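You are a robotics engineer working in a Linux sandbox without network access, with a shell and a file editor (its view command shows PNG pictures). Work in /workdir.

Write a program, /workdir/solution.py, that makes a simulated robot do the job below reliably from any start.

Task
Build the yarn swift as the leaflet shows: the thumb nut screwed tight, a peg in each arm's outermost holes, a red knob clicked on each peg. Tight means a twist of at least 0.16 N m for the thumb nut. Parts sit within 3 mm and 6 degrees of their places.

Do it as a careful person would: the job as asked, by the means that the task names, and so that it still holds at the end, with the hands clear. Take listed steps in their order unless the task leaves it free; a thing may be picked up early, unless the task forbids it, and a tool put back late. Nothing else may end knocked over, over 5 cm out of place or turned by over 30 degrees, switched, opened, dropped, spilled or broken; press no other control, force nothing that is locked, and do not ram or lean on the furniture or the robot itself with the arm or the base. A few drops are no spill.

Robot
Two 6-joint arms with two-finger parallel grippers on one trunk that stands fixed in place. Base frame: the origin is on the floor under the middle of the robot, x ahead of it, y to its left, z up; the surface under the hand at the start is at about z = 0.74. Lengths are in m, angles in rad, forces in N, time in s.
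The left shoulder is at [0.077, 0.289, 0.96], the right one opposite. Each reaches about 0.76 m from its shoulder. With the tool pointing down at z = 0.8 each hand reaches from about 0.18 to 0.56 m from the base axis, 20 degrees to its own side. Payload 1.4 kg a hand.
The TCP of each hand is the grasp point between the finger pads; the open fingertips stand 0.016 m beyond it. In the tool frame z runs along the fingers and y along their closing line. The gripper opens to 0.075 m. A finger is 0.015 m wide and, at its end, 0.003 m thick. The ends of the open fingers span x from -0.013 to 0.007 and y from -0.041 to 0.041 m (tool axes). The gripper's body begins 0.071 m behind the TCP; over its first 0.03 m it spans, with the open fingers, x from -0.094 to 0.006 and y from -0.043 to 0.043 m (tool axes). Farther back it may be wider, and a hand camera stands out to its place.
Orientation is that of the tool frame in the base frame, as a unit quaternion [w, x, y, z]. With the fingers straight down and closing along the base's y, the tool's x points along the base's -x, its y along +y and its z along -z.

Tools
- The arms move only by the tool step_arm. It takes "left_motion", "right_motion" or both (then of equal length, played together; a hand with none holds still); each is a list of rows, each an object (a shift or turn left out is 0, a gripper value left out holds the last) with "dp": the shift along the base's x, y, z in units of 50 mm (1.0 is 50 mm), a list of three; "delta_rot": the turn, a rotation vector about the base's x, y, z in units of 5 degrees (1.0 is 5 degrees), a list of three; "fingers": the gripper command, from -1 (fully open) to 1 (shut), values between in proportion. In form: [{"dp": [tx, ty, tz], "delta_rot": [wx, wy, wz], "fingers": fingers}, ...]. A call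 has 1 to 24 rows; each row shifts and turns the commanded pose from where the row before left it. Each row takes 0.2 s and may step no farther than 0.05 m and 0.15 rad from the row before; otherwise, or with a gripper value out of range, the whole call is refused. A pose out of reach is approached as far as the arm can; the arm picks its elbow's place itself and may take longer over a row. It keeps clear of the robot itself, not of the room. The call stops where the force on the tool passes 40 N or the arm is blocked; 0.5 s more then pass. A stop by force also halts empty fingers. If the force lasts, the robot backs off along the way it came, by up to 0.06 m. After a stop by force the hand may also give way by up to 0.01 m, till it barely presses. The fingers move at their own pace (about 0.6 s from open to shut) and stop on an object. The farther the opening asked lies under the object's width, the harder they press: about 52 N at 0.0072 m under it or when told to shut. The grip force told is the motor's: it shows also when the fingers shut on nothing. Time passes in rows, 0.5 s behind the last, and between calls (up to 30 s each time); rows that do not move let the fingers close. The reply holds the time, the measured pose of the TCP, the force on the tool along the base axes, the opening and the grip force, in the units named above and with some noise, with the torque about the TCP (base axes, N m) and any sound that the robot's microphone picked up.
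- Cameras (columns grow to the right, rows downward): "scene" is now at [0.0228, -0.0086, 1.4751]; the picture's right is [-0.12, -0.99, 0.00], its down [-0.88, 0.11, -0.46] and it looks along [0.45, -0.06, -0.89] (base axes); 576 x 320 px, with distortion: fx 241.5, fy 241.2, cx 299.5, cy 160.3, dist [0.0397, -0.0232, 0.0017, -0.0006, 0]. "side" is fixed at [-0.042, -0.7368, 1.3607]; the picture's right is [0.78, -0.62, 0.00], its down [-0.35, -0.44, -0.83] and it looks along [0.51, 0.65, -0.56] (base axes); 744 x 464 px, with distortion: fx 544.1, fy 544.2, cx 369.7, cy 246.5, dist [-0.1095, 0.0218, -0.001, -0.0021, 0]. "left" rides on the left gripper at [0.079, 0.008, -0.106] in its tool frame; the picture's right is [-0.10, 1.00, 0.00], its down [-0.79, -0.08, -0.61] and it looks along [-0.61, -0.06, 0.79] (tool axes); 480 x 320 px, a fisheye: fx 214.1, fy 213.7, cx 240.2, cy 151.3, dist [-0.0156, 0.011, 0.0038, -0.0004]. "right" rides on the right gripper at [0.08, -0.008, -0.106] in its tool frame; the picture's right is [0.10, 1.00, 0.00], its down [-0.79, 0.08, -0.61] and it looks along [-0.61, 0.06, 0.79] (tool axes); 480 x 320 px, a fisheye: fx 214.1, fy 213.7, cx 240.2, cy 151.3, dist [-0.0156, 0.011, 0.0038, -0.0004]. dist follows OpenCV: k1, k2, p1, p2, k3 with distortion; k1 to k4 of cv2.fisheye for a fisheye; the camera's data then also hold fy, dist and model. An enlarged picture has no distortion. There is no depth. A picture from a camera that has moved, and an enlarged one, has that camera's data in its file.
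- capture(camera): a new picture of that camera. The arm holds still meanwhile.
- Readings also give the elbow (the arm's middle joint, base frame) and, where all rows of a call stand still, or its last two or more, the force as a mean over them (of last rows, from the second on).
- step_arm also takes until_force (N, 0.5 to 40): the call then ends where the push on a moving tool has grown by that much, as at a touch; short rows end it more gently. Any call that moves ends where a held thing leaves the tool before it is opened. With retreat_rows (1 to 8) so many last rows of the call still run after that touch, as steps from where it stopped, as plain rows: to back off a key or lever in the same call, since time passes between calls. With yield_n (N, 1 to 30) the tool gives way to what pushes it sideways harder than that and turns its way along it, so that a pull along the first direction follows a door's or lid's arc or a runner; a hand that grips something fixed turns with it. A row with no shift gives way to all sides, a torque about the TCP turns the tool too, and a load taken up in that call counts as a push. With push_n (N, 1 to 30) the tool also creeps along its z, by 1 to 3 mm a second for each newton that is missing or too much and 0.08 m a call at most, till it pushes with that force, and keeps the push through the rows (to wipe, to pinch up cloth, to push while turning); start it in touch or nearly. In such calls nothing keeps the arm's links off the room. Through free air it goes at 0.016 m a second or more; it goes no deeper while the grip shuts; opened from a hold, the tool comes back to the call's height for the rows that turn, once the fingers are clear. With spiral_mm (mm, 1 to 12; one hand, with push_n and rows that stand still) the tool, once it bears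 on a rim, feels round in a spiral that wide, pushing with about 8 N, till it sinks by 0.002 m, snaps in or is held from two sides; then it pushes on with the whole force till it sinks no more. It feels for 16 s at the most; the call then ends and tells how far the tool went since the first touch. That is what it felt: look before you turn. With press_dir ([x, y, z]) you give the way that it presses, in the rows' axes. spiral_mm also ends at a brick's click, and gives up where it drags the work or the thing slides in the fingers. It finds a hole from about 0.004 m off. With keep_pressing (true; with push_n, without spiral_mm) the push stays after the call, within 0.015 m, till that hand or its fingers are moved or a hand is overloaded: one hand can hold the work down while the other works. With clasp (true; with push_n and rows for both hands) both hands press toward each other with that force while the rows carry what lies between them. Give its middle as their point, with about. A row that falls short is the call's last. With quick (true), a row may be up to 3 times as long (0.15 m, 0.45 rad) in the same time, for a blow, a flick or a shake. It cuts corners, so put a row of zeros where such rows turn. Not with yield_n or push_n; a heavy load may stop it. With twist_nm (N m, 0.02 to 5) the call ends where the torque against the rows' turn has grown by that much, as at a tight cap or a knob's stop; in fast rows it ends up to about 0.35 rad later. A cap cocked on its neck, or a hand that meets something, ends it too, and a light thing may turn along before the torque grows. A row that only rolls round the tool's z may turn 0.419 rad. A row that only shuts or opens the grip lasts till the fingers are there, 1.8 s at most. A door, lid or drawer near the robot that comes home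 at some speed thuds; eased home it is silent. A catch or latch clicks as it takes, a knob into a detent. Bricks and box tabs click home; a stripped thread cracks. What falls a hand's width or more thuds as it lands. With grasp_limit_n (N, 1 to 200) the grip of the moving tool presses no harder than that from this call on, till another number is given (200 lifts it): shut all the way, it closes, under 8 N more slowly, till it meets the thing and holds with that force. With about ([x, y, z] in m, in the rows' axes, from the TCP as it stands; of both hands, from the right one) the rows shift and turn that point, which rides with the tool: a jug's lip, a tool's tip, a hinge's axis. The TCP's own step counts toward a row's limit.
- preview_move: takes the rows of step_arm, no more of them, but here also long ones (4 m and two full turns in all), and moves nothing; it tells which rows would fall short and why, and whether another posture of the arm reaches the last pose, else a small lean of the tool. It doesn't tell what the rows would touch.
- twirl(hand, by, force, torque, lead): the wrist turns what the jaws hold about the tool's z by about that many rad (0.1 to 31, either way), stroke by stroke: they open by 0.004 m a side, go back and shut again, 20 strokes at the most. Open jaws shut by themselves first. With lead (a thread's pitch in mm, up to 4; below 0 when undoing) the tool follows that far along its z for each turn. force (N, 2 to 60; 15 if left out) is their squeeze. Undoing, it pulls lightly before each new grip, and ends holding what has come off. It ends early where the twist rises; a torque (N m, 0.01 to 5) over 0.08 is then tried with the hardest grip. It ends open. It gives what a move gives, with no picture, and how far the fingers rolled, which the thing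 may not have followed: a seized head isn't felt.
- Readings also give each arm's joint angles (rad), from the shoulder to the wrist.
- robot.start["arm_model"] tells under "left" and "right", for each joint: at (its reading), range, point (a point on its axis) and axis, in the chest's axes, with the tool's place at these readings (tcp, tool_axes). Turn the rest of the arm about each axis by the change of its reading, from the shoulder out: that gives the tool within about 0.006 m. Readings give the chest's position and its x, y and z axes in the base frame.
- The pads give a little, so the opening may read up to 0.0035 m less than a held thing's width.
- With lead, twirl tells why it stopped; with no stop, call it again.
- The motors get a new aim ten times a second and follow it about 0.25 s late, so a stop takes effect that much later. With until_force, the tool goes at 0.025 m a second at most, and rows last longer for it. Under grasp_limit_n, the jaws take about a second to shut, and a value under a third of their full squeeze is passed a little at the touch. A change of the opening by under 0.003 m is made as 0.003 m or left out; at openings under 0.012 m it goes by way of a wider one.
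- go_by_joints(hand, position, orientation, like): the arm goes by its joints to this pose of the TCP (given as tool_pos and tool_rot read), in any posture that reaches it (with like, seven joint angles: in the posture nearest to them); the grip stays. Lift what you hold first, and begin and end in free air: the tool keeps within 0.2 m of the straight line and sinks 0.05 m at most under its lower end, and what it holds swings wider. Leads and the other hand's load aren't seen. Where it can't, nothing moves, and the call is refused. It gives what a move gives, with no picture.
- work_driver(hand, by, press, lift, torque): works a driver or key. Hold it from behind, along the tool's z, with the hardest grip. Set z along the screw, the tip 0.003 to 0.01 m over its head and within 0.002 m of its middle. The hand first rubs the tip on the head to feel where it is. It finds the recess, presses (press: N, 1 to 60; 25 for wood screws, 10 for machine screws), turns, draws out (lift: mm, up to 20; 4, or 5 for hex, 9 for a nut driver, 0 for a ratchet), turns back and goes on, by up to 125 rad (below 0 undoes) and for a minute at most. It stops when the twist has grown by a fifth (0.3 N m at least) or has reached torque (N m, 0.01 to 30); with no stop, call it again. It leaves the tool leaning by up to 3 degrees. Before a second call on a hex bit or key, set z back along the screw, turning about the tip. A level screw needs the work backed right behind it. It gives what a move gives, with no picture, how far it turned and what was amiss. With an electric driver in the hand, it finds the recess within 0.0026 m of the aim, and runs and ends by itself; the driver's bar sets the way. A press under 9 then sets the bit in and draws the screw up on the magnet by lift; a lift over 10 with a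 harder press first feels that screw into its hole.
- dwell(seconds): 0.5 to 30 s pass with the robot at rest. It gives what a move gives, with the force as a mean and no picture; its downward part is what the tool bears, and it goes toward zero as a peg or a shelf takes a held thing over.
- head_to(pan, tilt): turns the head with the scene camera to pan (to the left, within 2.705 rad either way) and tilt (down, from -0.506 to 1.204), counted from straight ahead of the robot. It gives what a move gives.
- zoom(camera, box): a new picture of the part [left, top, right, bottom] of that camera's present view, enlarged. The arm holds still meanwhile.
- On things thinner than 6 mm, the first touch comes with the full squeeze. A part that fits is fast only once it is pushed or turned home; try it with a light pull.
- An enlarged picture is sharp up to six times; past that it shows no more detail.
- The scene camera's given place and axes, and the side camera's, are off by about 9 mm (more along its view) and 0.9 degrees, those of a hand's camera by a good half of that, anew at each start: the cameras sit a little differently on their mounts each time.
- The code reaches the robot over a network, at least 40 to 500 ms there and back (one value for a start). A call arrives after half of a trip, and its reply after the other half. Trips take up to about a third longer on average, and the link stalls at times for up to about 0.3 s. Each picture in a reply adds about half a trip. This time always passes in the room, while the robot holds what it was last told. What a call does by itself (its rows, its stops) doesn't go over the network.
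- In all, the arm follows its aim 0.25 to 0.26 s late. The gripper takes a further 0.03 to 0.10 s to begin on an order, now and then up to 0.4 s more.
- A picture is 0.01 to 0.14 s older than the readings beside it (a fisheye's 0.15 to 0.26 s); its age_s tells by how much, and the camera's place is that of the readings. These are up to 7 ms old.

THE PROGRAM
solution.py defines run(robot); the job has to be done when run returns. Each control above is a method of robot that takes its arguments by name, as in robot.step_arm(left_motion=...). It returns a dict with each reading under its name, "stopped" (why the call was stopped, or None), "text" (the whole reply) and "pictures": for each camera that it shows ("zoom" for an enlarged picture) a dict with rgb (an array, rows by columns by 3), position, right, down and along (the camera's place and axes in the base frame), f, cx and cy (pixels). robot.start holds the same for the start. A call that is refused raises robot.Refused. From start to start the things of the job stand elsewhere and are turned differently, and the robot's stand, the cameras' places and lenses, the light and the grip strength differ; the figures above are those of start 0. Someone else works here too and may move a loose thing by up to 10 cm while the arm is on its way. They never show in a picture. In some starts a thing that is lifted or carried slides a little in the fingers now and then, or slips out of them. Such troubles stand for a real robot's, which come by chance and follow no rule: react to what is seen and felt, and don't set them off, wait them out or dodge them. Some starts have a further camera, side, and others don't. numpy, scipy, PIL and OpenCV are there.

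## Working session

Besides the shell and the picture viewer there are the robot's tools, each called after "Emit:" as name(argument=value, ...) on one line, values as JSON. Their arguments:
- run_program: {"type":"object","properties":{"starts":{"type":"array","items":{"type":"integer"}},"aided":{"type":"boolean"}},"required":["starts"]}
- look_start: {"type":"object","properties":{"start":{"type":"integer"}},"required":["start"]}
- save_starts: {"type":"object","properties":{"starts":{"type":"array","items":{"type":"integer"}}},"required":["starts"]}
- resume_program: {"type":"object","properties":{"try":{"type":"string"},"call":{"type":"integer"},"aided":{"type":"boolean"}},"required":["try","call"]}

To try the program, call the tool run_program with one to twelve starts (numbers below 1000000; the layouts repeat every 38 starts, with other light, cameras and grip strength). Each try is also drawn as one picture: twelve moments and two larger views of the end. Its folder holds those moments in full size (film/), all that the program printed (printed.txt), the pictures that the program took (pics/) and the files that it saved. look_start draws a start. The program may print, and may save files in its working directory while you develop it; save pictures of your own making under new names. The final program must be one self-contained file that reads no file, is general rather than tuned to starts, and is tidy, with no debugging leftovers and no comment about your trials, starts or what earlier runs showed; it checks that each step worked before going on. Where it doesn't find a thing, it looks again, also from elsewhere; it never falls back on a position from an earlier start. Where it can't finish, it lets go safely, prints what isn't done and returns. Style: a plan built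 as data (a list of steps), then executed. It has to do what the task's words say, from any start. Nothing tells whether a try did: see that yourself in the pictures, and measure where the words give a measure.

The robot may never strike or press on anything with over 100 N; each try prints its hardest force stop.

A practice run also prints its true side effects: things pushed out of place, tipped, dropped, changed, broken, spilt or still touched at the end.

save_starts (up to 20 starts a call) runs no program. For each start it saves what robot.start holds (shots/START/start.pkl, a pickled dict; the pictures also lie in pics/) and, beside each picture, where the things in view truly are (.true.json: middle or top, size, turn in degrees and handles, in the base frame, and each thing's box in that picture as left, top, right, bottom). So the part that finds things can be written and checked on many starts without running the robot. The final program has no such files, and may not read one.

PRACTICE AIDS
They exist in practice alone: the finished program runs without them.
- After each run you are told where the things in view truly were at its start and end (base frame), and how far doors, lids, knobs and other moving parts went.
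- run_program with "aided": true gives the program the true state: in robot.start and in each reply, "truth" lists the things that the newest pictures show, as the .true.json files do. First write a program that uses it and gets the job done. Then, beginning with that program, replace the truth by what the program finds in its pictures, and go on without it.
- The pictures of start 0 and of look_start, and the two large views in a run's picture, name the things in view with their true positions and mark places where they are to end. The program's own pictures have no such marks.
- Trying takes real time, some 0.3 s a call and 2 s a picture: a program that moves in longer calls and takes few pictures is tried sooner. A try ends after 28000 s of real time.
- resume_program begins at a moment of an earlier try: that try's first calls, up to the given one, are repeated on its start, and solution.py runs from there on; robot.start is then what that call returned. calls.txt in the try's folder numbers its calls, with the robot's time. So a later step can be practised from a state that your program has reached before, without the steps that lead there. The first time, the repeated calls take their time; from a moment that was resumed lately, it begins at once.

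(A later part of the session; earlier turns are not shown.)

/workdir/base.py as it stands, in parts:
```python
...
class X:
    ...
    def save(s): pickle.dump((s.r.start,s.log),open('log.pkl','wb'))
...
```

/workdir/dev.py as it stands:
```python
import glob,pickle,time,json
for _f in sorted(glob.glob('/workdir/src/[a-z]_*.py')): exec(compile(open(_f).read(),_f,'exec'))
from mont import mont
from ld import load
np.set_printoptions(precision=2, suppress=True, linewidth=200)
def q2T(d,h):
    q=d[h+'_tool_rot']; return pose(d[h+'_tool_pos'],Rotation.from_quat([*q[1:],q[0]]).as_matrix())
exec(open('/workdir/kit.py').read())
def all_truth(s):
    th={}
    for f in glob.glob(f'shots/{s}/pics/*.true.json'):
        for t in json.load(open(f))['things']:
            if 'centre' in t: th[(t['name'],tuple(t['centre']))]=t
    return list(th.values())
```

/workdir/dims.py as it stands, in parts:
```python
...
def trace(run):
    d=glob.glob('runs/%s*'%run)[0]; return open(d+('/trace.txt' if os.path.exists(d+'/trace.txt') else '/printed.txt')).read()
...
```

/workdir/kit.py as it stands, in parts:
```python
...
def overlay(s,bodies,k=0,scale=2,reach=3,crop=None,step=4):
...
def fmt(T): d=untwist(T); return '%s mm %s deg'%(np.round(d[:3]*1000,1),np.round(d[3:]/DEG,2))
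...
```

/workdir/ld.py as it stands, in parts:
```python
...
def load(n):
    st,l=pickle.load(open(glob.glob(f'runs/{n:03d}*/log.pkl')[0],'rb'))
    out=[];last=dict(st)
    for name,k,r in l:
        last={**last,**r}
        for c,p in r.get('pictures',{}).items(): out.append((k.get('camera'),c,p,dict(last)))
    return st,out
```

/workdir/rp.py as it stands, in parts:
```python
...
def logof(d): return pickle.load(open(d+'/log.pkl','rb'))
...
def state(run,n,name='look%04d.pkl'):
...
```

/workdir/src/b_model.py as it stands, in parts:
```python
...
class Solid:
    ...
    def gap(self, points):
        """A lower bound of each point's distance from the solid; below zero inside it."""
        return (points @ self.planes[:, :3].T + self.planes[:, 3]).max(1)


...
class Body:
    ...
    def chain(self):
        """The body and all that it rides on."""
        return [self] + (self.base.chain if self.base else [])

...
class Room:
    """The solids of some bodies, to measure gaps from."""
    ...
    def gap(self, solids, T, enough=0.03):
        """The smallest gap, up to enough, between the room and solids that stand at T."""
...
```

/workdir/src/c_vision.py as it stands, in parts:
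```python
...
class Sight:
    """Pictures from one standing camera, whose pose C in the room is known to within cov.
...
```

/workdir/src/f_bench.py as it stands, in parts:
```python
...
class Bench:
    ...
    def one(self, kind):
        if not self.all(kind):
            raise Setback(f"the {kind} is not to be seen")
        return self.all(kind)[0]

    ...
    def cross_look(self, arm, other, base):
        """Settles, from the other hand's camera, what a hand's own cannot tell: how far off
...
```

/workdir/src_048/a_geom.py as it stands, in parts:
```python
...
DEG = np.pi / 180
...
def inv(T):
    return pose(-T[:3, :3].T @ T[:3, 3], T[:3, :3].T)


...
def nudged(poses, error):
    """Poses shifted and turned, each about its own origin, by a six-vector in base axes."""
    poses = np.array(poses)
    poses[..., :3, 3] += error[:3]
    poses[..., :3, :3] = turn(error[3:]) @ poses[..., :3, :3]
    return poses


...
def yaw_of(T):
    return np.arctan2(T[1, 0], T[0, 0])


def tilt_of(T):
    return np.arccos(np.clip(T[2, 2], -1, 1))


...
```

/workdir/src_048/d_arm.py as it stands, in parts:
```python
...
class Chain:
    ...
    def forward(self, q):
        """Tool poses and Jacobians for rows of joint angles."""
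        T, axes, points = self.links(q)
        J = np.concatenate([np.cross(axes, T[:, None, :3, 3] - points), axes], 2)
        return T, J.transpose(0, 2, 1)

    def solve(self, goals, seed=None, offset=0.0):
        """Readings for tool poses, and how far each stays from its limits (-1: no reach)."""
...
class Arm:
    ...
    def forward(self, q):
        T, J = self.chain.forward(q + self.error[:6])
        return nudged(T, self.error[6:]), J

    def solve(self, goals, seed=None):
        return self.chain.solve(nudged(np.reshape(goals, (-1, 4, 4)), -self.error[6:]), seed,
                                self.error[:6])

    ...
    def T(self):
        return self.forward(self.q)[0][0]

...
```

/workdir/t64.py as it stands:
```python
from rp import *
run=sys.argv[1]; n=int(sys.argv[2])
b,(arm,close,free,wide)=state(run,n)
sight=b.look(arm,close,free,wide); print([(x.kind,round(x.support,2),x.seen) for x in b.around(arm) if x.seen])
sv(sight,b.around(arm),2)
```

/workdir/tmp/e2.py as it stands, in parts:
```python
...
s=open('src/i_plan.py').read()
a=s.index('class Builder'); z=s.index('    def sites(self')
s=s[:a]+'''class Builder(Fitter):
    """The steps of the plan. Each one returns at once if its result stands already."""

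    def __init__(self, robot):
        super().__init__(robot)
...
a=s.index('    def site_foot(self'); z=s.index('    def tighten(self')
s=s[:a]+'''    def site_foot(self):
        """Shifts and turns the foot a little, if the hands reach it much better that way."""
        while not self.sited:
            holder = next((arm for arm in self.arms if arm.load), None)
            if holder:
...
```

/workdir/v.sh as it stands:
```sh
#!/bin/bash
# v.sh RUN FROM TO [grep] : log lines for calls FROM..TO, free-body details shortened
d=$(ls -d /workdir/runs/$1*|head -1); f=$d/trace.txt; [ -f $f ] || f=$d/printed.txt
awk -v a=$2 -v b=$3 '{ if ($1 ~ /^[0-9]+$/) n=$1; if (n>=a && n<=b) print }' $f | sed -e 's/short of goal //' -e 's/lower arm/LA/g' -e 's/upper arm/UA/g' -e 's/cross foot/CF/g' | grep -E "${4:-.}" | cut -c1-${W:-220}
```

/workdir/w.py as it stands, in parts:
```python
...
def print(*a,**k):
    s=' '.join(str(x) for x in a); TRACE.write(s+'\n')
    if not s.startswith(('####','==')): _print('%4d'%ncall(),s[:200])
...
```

View /workdir/runs/049_start81/film.png

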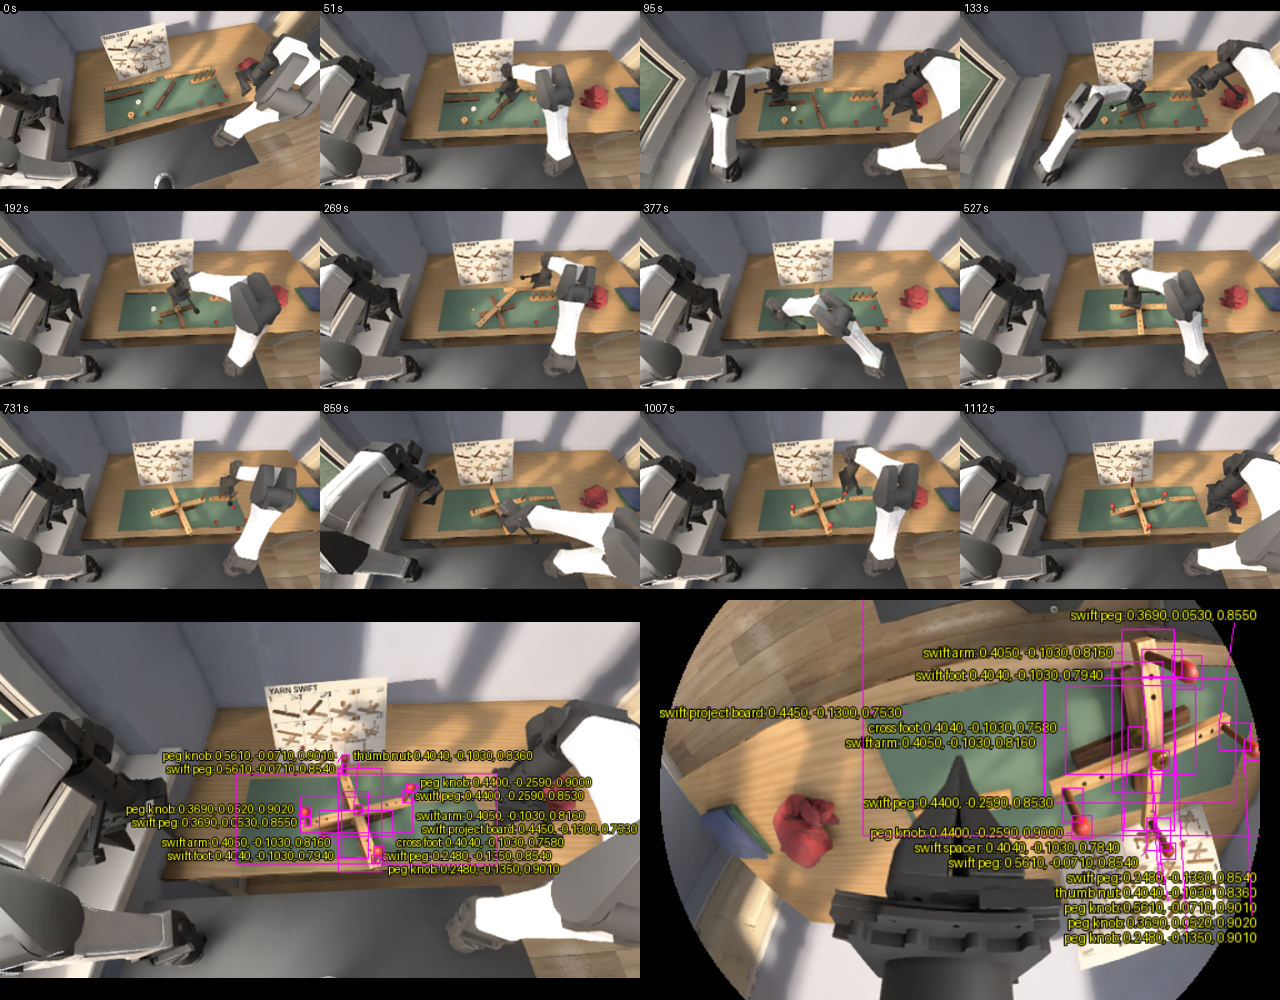

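```bash
cd /workdir && cp -r src src_049 && W=165 ./v.sh 049_start76 150 262 | grep -v "travel\|watcher\|checkpoint"
```

```text
 150  -> take True
 150 insert left foot@[452, -78, 749] 
 153   look [0.1 0.1 0.1 0 -0.1 0] board 0.63
 153  line_up left foot@[452, -78, 749]  0.032 right 0
 155   look [0.8 0.5 -0.5 0.2 -0.4 -0.5] board 0.90 | LA [0.1 -0.1 -1.6 -0.2 2.5 -0.1] 0.89/243  | foot [0.5 0.9 0 0 0 0.1] 0.87/218 
 157   cross [9.4 4.6 7.1 -0.5 0.1 -0.1] 0.92/202  base 0.69/147  
 161   trim 4 x [8 -10 7 -4 -4 -0] -> [-0.3 0.2 -0.9 0 0 -1.0] left 0.5
 163   look [-0.5 0.8 -1.0 0 0.2 -0.1] board 0.81 | LA [-0.4 0 -1.3 -0.1 -0.1 0] 0.83/235  | foot [-1.3 0.2 0 0 0 -0.2] 0.85/221 
 165   cross [7.2 3.4 5.2 -0.6 1.1 0] 0.93/192  base 0.91/148  
 166   trim 1 x [-6.6 3.4 -5.0 -0.1 -1.1 -1.2] -> [-0.6 -0.6 0 -0.1 0.1 1.2] left 1.0
 168   look [0.3 0.5 -0.3 0 -0.1 0.3] board 0.83 | LA [0.9 0 0.6 -0.1 -2.4 0.2] 0.34/213  | foot [-1.1 -0.1 0 0 0 0.2] 0.86/191 
 170   cross [-0.5 1.1 0.2 -0.5 1.7 0] 0.95/201  base 0.90/145  
 172   trim 2 x [-2.4 -1.9 -1.0 0.8 0.3 0.9] -> [0.4 0.7 -0.9 0.6 0.3 1.4] left 1.0
 173  soft  [-3 3 -10 1 1 -0] F [-3.9 3.8 4.7] tz 0.02 open 0.0291
 174  push 4 [-0.6 1.2 0.4 0.1 0.1 0.1] F [-5.4 5.3 4.1] tz 0.03 open 0.0291
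 174  slide_down left  
 175   soft  [-6 7 -13 2 1 0] F [-0.2 2.7 4.7] tz -0.10 open 0.0291
 175   -> slide_down False
the LA did not go in; once more
 176  soft  [0.6 -2.5 4.1 -0.4 -0.6 0.1] F [0 0.4 -5.2] tz -0.09 open 0.0291
 176  line_up left foot@[450, -78, 749]  0.032 right -0.002
 178   look [-0.4 -0.3 -0.3 -0.1 0 -0.2] board 0.84 | LA [5 -2 18 -0 -21 -1] 0.54/234  | foot [-2.9 -3.4 0 0 0 -0.1] 0.89/226 
 180   cross [-3.4 -0.9 -3.0 0.1 3.9 0.2] 0.93/178  base 0.91/150  
put the arm with its notch up on the bolt: the LA has turned in the fingers, or its place has
 180 recover
 181  soft  [-0.5 -0.1 0 0 0 0.1] F [-1.4 0.7 -1.0] tz 0.05 open 0.0291
 182  soft  [2.3 -1.7 4.7 -0.7 -0.8 0] F [-0.6 0.5 -4.4] tz 0.02 open 0.0291
#### done: find the parts 5 calls
 187 insert left foot@[440, -92, 749] 
 190   look [0.1 0 0.1 -0.1 0.1 0] board 0.76
 190  line_up left foot@[440, -92, 749]  0.032 right 0
 192   look [-1.4 -3.6 -0.2 0.3 -0.8 0.1] board 0.90 | LA [-0.1 0.4 -3.4 0.3 -0.2 -0.2] 0.65/311  | foot [-0.4 -0.5 0 0 0 -0.1] 0.99/221 
 194   cross [-7.2 -2.3 3.0 0 0.1 -0.3] 0.91/199  base 0.93/126  
 196   trim 2 x [7.6 4.9 -6.6 -0.8 -0.1 0.6] -> [-0.2 -0.6 0.6 -0.4 -1.0 -0.6] left 0.9
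 198   look [0.3 0.6 0 0.1 0.1 0.1] board 0.90 | LA [0.1 0 -0.4 0 -0.1 0.1] 0.66/289  | foot [-0.3 -0.2 0 0 0 0.1] 0.99/221 
 200   cross [-5.8 -2.5 1.8 0 0.1 -0.1] 0.91/210  base 0.94/130  
 203   trim 3 x [-0.8 -1.6 1.2 -0.5 -1.1 -0.6] -> [0 0.2 -0.6 -0.7 -0.5 2.6] left 0.5
 205   look [0.6 0.6 0.1 0 -0.1 0.1] board 0.91 | LA [0.1 0 -0.2 0 -0.2 0.1] 0.65/309  | foot [-0.1 -0.1 0 0 0 0] 1.00/214 
 207   cross [-6.0 -2.2 2.6 0.1 0 -0.2] 0.93/206  base 0.93/131  
 212   trim 5 x [1.2 -3.1 -2.4 -0.4 -0.2 2.9] -> [-0.7 0.7 0.3 0.4 -0.4 2.9] left 1.2
 214   look [-0.1 -0.3 -0.1 -0.1 0 -0.2] board 0.93 | LA [-0.1 0.6 -1.0 0.1 0.2 0.4] 0.69/293  | foot [0.6 0.2 0 0 0 0] 0.99/216 
 216   cross [-3.4 -1.7 0.9 0 0.1 -0.1] 0.92/213  base 0.94/124  
 218   trim 2 x [-0.4 1.6 1.7 0.1 -0.6 2.8] -> [0.2 0.7 1.2 -0.1 -0.6 2.9] left 1.4
 219  soft  [-1.8 0.4 -7.7 0.5 0.8 -0.1] F [-5.9 6.1 0.9] tz -0.02 open 0.0291
 220  push 4 [-0.9 -0.4 -3.4 0.2 0.3 -0.2] F [-3.8 3.6 4.9] tz 0.03 open 0.0291
 220  slide_down left  
 221   soft  [-3 4 -16 2 1 -0] F [7.3 -6.6 4.9] tz -0.10 open 0.0291
 221   -> slide_down False
the LA did not go in; once more
 222  soft  [-1.6 0.4 0.4 0.2 0.2 0] F [-8.4 7.5 -2.4] tz 0.01 open 0.0291
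 222  line_up left foot@[440, -92, 749]  0.032 right -0.002
 224   look [0.3 0.6 0.2 -0.1 0.2 0.3] board 0.93 | LA [1.5 0.2 -0.1 0.3 -5.7 0.1] 0.74/293  | foot [-0.2 -0.4 0 0 0 0] 0.99/228 
 226   cross [-4.8 -0.5 4.5 0.1 -0.2 0.1] 0.98/189  base 0.92/154  
put the arm with its notch up on the bolt: the LA has turned in the fingers, or its place has
 226 recover
 227  soft  [-0.3 -0.2 -0.3 0.1 -0.1 -0.1] F [-1.9 1.7 -2.2] tz 0.04 open 0.0291
 228  soft  [-4.4 3.9 -2.8 0.9 0.8 0] F [-2.3 0.6 0.1] tz -0.02 open 0.0291
#### done: find the parts 5 calls
 233 put_aside left
 233  set_down left 
 236   look [0.3 0.9 2.6 -0.5 0 0] board 0.99 | LA [-0.4 0.3 -1.5 0.2 0.2 -0.1] 0.90/311 
 237   soft  [2.3 -1.1 -2.2 0.1 -0.3 -0.2] F [0.7 -1.4 5.9] tz -0.11 open 0.0291
 237   let_go left 0.050
 238    grip 0.042 ->0.0421
 239   inspect left LA@[462, 204, 749]
 241    look [-1.0 -2.4 -0.6 -0.1 0.1 -0.4] board 0.99 | LA [0.7 -2.0 0 0 0 -0.6] 0.97/413 
 241 take <c11.8 left LA@[461, 202, 749] pitch 24 along -34 roll 0 tilt 0>
 242  inspect left LA@[461, 202, 749]
 244   look [-0.6 0.2 0.1 0.2 0.3 0.1] board 0.91 | LA [-0.2 -0.2 0 0 0 0] 0.99/369 
 245  trim 0 x [-0.2 -1.1 0.4 -0.4 -0.2 -0.5] -> [-0.2 -1.1 0.4 -0.4 -0.2 -0.5] left 0.5
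 246  grip 0.000 ->0.0294
 246  forget LA@[460, 202, 749]
 247  -> take True
 247 insert left foot@[440, -92, 749] 
 250   look [0.3 -0.2 0.1 0 0 -0.1] board 0.70
 250  line_up left foot@[440, -92, 749]  0.032 right 0
 252   look [0.2 0.7 -2.0 0 0 -0.1] board 0.88 | LA [1.0 -0.1 -0.3 0.2 0.2 -0.6] 1.00/209  | foot [0.7 -0.2 0 0 0 0.1] 0.99/192 
 254   cross [1.2 -0.1 -0.6 -0.1 0.1 0] 0.95/200  base 0.92/158  
 258   trim 4 x [7.2 -0.9 -5.4 -1.5 -1.9 1.2] -> [-0.2 0.1 2.0 -1.0 -0.8 -1.4] left 1.0
 260   look [-0.8 0.2 -0.7 0 0.2 0.1] board 0.86 | LA [-0.4 0 -0.4 0 -0.2 0.1] 0.94/201  | foot [0.1 -0.1 0 0 0 0] 0.98/198 
 262   cross [0.3 0.1 0.4 -0.1 0.2 0] 0.97/215  base 0.94/158  
```

```bash
cd /workdir && cat > t69.py <<'E'
from rp import *
run,n=sys.argv[1],int(sys.argv[2])
b,(arm,other,base)=state(run,n,'cross%04d.pkl'); ims=[]; T0=arm.T@arm.load.T
f=Sight.fit
def spy(s,bodies,free=(),*a,**k):
    if not ims: ims.append(np.vstack([overlay(s,bodies,j,1.5,step=4) for j in range(len(s.views))]))
    r=f(s,bodies,free,*a,**k); tw=free[0]
    print(fmt(inv(T0)@tw.T),tw.support,tw.seen,base.support,base.seen)
    ims.append(np.vstack([overlay(s,bodies,j,1.5,step=4) for j in range(len(s.views))])); return r
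Sight.fit=spy
b.cross_look(arm,other,base)
Image.fromarray(np.hstack(ims)).save('tmp/m.png')
E
python3 t69.py 049_start76 157
```

```text
[ 2.4  0.  -0.6] mm [-0.29 -0.23  0.04] deg 0.8995215311004785 209 0.5546875 128
[9.4 4.6 7.1] mm [-0.53  0.07 -0.07] deg 0.9207920792079208 202 0.6938775510204082 147
```

View /workdir/tmp/m.png

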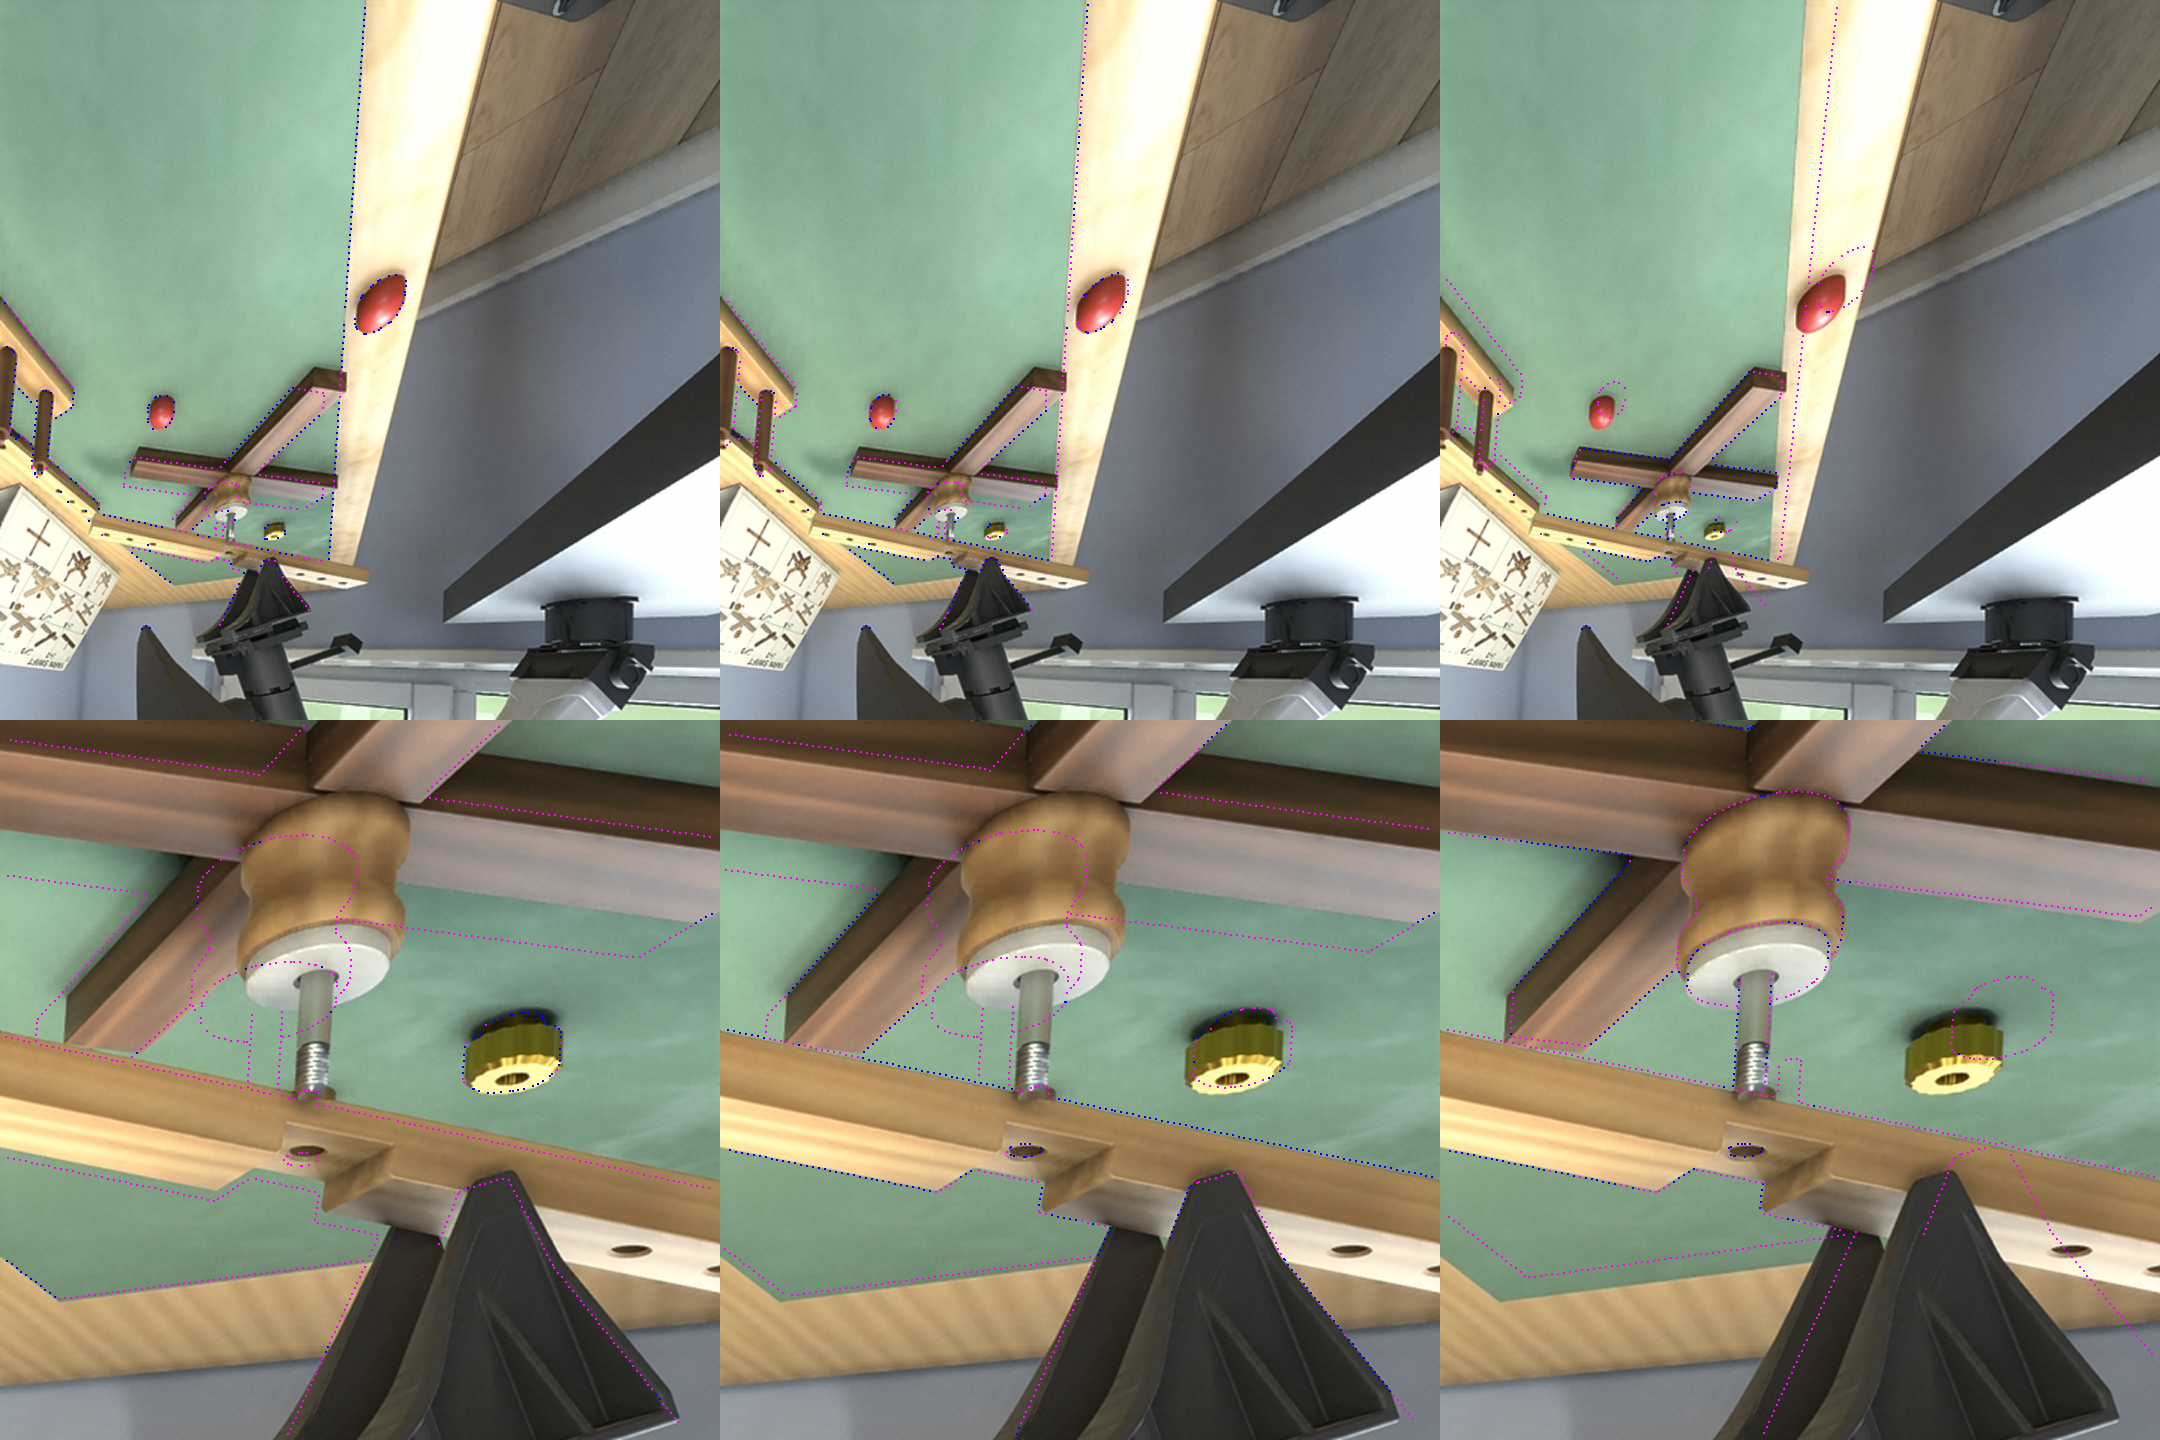

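```bash
cd /workdir && W=165 ./v.sh 049_start76 108 150 | grep -v "travel\|watcher\|checkpoint\|trim\|grip"; python3 t64.py 049_start76 155 | sed 's/np.float64//g'; python3 -c "
from PIL import Image
im=Image.open('/workdir/tmp/m.png'); im.resize((im.width*3//4,im.height*3//4),Image.LANCZOS).save('/workdir/tmp/m.png')"
```

```text
 108  soft  [-0.7 0 -0.9 0.1 0.2 0] F [-2.2 1.5 2.0] tz 0.01 open 0.0387
 108  slide_down left  
 109   soft  [0.3 0.9 4.6 -0.2 -0.3 0.2] F [1.5 -1.1 2.3] tz 0.04 open 0.0387
 110   soft  [-1.0 0.3 0.6 -0.3 -0.2 -0.1] F [0.2 -0.5 2.1] tz -0.02 open 0.0387
 111   soft  [-0.4 1.0 0.4 -0.2 -0.4 0.1] F [-0.9 0.5 1.6] tz 0.04 open 0.0387
 112   soft  [-1.0 1.1 -3.5 -0.2 -0.1 -0.2] F [0.4 0.2 6.2] tz -0.01 open 0.0387
 112   -> slide_down True
 112  let_go left 0.084
 116  look [-0.1 0.2 -1.0 -0.2 0.2 0.2] board 0.81 | foot [-0.3 -0.9 0 0 0 0.2] 0.91/385 
#### done: put the spacer on the bolt 48 calls
 116 take <c1.5 left washer@[484, 112, 757] pitch 28 along 0 roll 0 tilt 0>
 118  inspect left washer@[484, 112, 757]
 120   look [0.6 -1.2 3.9 -0.6 0.1 0.1] board 0.79 | washer [-0.5 -0.5 0 0 0 -0.4] 1.00/97 
 125  look [-0.5 0.1 -0.1 -0.1 0 0] board 0.52 | washer [-0.8 0.6 0 0 0 0] 1.00/36 
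 125  forget washer@[483, 113, 757]
 126  -> take True
 126 insert left foot@[452, -78, 749] 
 129   look [-0.4 0 0.2 0.1 0.1 0] board 0.83
 129  line_up left foot@[452, -78, 749]  0.038 right 0
 131   look [-1.0 -0.4 -2.5 0.5 -0.4 -0.3] board 0.79 | washer [0 0.1 0.6 0.4 0.1 0] 0.89/89  | foot [-0.1 0.4 0 0 0 -0.1] 0.85/341 
 132   cross [0.4 -0.1 -0.4 0 0 0] 0.89/18  base 0.92/98  
 135   look [0.1 0.3 -0.5 0.1 0 0.1] board 0.53 | washer [0 0 0.2 0 0 0] 0.98/54  | foot [0.1 0.6 0 0 0 0] 0.90/109 
 136   cross [-0.6 0.1 0.5 0 -0.1 0] 0.93/15  base 0.92/107  
 137  soft  [0.1 0.6 0.2 0.2 0 0.1] F [-5.4 2.4 0.6] tz 0.05 open 0.0323
 137  slide_down left  
 138   soft  [-0.1 0.4 -0.5 0 -0.3 0.3] F [5.4 -6.1 -0.4] tz 0.06 open 0.0323
 139   soft  [-0.2 0.9 -6.7 0.4 0.4 0] F [0.5 -1.9 6.5] tz -0.05 open 0.0323
 139   -> slide_down True
 139  let_go left 0.050
 143  look [-0.2 0.9 -0.9 0 0.1 0.1] board 0.80 | foot [-0.1 -0.6 0 0 0 0.1] 0.89/376 
#### done: put the washer on the bolt 27 calls
 143 take <c17.9 left LA@[634, 136, 749] pitch 25 along -44 roll 13 tilt 0>
 145  inspect left LA@[634, 136, 749]
 147   look [3.0 -0.4 3.4 -0.2 0.6 0.4] board 0.94 | LA [-0.2 -0.1 0 0 0 0] 0.93/257 
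 149  forget LA@[634, 137, 749]
 150  -> take True
 150 insert left foot@[452, -78, 749] 
[('board', (0.9), 166), ('upper arm', (0.69), 42), ('knob', (1.0), 10), ('knob', (1.0), 7), ('knob', (0.85), 40), ('knob', (1.0), 19), ('foot', (0.87), 218), ('lower arm', (0.89), 243)]
```

View /workdir/tmp/m.png

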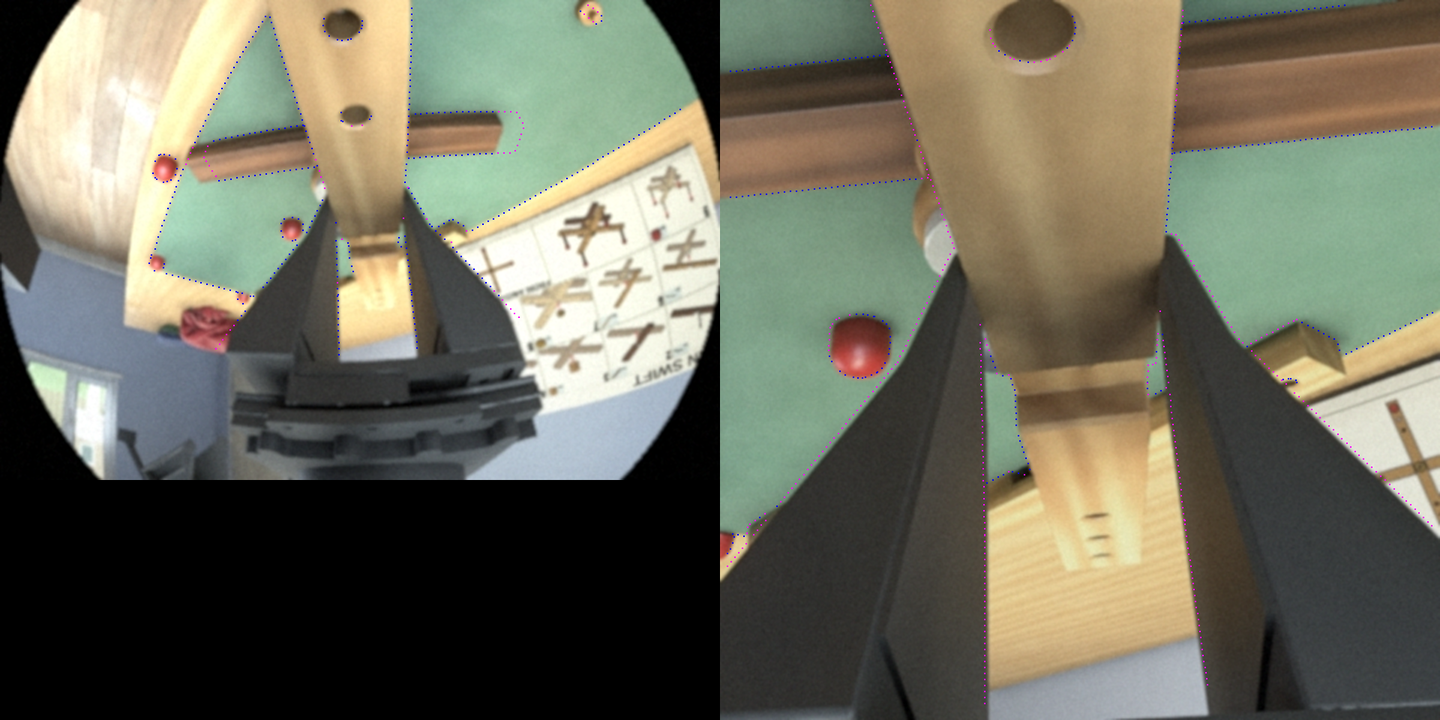

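```bash
cd /workdir && W=165 ./v.sh 049_start76 143 153; cat > t70.py <<'E'
from rp import *
run,n,m=sys.argv[1],int(sys.argv[2]),int(sys.argv[3])
d=glob.glob('runs/%s*'%run)[0]; start,log=logof(d)
b,(arm,close,free,wide)=state(run,m)
arm=[a for a in b.arms if a.load][0]; h=arm.hand
r0=[r for _,_,r in log[:n-1] if h+'_tool_pos' in r][-1]
rows=log[n-1][1][h+'_motion']; print(len(rows),log[n-1][2]['time_s']-r0['time_s'],log[n-1][2][h+'_force'])
T=q2T(r0,h); q=arm.chain.solve(T,arm.q)[0][0]; foot=Room(b.one('foot').family)
for r in rows:
    T=nudged(T,np.r_[np.array(r['dp'])*.05,np.array(r['delta_rot'])*5*DEG]); q=arm.chain.solve(T,q)[0][0]; W=arm.forward(q)[0][0]; P=W@arm.load.T
    print((P[:3,3]*1e3).round(),'yaw %.0f tilt %.0f'%(yaw_of(P)/DEG,tilt_of(P)/DEG),'gap %.0f'%(1e3*foot.gap(arm.load.solids,P,0.2)),q.round(2))
E
python3 t70.py 049_start76 151 153
```

```text
 143  look [-0.2 0.9 -0.9 0 0.1 0.1] board 0.80 | foot [-0.1 -0.6 0 0 0 0.1] 0.89/376 
#### done: put the washer on the bolt 27 calls
== checkpoint real 375s call 143
 143 take <c17.9 left LA@[634, 136, 749] pitch 25 along -44 roll 13 tilt 0>
 144  travel right [260, -370, 1010] off [3.3 -1.0 -1.9 0.2 -0.3 0.4]
 145  travel left [619, 206, 818] off [-2.6 -6.0 -2.0 0.1 0.4 -0.5]
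 145  inspect left LA@[634, 136, 749]
 147   look [3.0 -0.4 3.4 -0.2 0.6 0.4] board 0.94 | LA [-0.2 -0.1 0 0 0 0] 0.93/257 
 148  trim 0 x [1.1 -0.1 -0.7 -0.1 -0.3 -0.2] -> [1.1 -0.1 -0.7 -0.1 -0.3 -0.2] left 0.5
 149  grip 0.000 ->0.0301
 149  forget LA@[634, 137, 749]
 150  -> take True
 150 insert left foot@[452, -78, 749] 
 151  travel left [418, -43, 887] off [10 -10 15 -3 -2 -1]
 151  watcher left 
 152   travel right [430, -390, 1010] off [-1.3 0.8 2.1 0.5 -0.1 -0.2]
 153   look [0.1 0.1 0.1 0 -0.1 0] board 0.63
 153  line_up left foot@[452, -78, 749]  0.032 right 0
15 3.7999999999999545 [-0.2, 0.7, -3.9]
[624. 140. 804.] yaw -89 tilt 10 gap 43 [ 0.16  1.19  0.58  1.16  1.17 -1.35]
[618. 141. 843.] yaw -89 tilt 11 gap 68 [ 0.16  1.13  0.54  1.25  1.17 -1.35]
[608. 107. 835.] yaw -83 tilt 9 gap 63 [ 0.23  1.1   0.64  1.17  1.23 -1.17]
[593.  74. 836.] yaw -78 tilt 7 gap 60 [ 0.31  1.04  0.74  1.1   1.26 -1.  ]
[574.  43. 838.] yaw -73 tilt 5 gap 63 [ 0.38  0.98  0.85  1.03  1.3  -0.83]
[552.  14. 839.] yaw -67 tilt 4 gap 64 [ 0.45  0.92  0.96  0.96  1.33 -0.66]
[528. -13. 840.] yaw -61 tilt 2 gap 64 [ 0.53  0.85  1.08  0.88  1.37 -0.48]
[502. -37. 841.] yaw -56 tilt 0 gap 33 [ 0.6   0.79  1.19  0.81  1.41 -0.31]
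[473. -59. 841.] yaw -50 tilt 1 gap 10 [ 0.67  0.73  1.31  0.73  1.45 -0.14]
[444. -78. 842.] yaw -44 tilt 3 gap 3 [0.75 0.66 1.42 0.65 1.49 0.03]
[444. -78. 842.] yaw -44 tilt 3 gap 3 [0.75 0.66 1.42 0.65 1.49 0.03]
[444. -78. 842.] yaw -44 tilt 3 gap 3 [0.75 0.66 1.42 0.65 1.49 0.03]
[444. -78. 842.] yaw -44 tilt 3 gap 3 [0.75 0.66 1.42 0.65 1.49 0.03]
[444. -78. 842.] yaw -44 tilt 3 gap 3 [0.75 0.66 1.42 0.65 1.49 0.03]
[444. -78. 842.] yaw -44 tilt 3 gap 3 [0.75 0.66 1.42 0.65 1.49 0.03]
```

```bash
cd /workdir && cat > t71.py <<'E'
import re,glob,sys,numpy as np
R=[]
for run in sys.argv[1:]:
 for d in sorted(glob.glob('runs/%s*'%run)):
  prev='';kind=None
  for l in open(d+'/trace.txt'):
    w=l.split()
    if len(w)<2 or not w[0].isdigit(): continue
    if w[1]=='take': kind=re.search(r'(?:left|right) ([a-z ]+)@',l).group(1)
    if w[1]=='travel':
        g,o=re.findall(r'\[([^\]]*)\]',l); R.append((d[5:8]+d.split('start')[1]+':'+w[0],prev,kind if prev in('insert','set_down') else '',g,np.array(o.split(),float)))
    prev=w[1]
O=np.array([r[4] for r in R]); print(len(R),'z pct',np.percentile(O[:,2],[0.1,1,10,50,90,99,99.9]),'xy',np.percentile(np.hypot(O[:,0],O[:,1]),[50,90,99,99.9]))
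for k in sorted(set(r[2] for r in R)):
    o=np.array([r[4] for r in R if r[2]==k]); print('%-11s n%4d z mean %.1f sd %.1f max %.1f'%(k,len(o),o[:,2].mean(),o[:,2].std(),o[:,2].max()))
for r in sorted(R,key=lambda r:-r[4][2])[:14]: print(*r)
E
python3 t71.py 048 049; grep -n "^LAG\|^SCATTER\|^STIFF" -A1 src/d_arm.py
```

```text
1859 z pct [-7.713 -5.384 -2.7    1.2    4.62   7.842 11.426] xy [ 3.26496554  5.52195616  8.59544825 11.05873857]
            n1466 z mean 0.9 sd 2.9 max 9.5
cross foot  n  25 z mean 3.0 sd 2.5 max 11.0
foot        n  20 z mean 3.8 sd 1.5 max 6.4
knob        n 115 z mean 0.9 sd 2.6 max 9.7
lower arm   n  27 z mean 6.6 sd 2.5 max 15.0
nut         n  31 z mean 1.6 sd 1.7 max 6.2
peg         n  96 z mean 0.7 sd 2.9 max 7.3
spacer      n  31 z mean 1.4 sd 1.2 max 4.2
upper arm   n  24 z mean 4.8 sd 3.4 max 14.0
washer      n  24 z mean 0.0 sd 1.6 max 3.6
04976:151 insert lower arm 418, -43, 887 [ 10. -10.  15.  -3.  -2.  -1.]
04825:317 insert upper arm 404, 74, 879 [ 5.  1. 14.  1. -0. -1.]
04823:56 insert cross foot 379, -40, 871 [ 8. -3. 11. -2. -1.  0.]
04846:203 insert upper arm 400, 96, 871 [ 4.  0. 10.  1. -1.  0.]
04981:139 insert lower arm 421, -111, 883 [ 9.  0. 10. -1. -1.  0.]
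04823:659 insert knob 253, -116, 938 [ 0.4  3.5  9.7  0.1 -0.4 -0.2]
04986:184 insert upper arm 469, -1, 880 [ 5.6 -4.7  9.7  0.9 -1.1 -0.2]
04825:284 insert lower arm 460, 80, 886 [-0.4 -2.6  9.5  0.3 -0.1  0.5]
04978:621 grip  389, 117, 865 [-0.6  4.1  9.5 -0.2 -0.5 -0.6]
04979:253 watcher  360, -370, 1010 [-1.8 -0.5  9.2  0.2 -1.  -1. ]
04824:167 insert upper arm 415, -12, 871 [ 1.1 -1.7  9.   0.5 -0.2 -0.1]
04841:137 insert lower arm 412, -92, 887 [ 6.7  1.1  9.  -1.1 -0.9  0.7]
04979:666 insert knob 366, 21, 940 [ 1.3 -4.1  8.9 -0.1 -0.8 -0.6]
04979:152 insert lower arm 399, -90, 884 [ 2.9 -1.6  8.5 -0.5 -0.5  0.6]
6:LAG = np.array([-FRICTION, FRICTION])                    # the same, going either way
7:SCATTER = np.array([1.5, 4, 4, 3, 3, 4]) * 1e-3          # how much a joint's stop scatters
8:STIFFNESS = np.array([80, 80, 80, 10, 10, 10])           # N m for each rad that a joint trails
9-OPEN = 0.075
```

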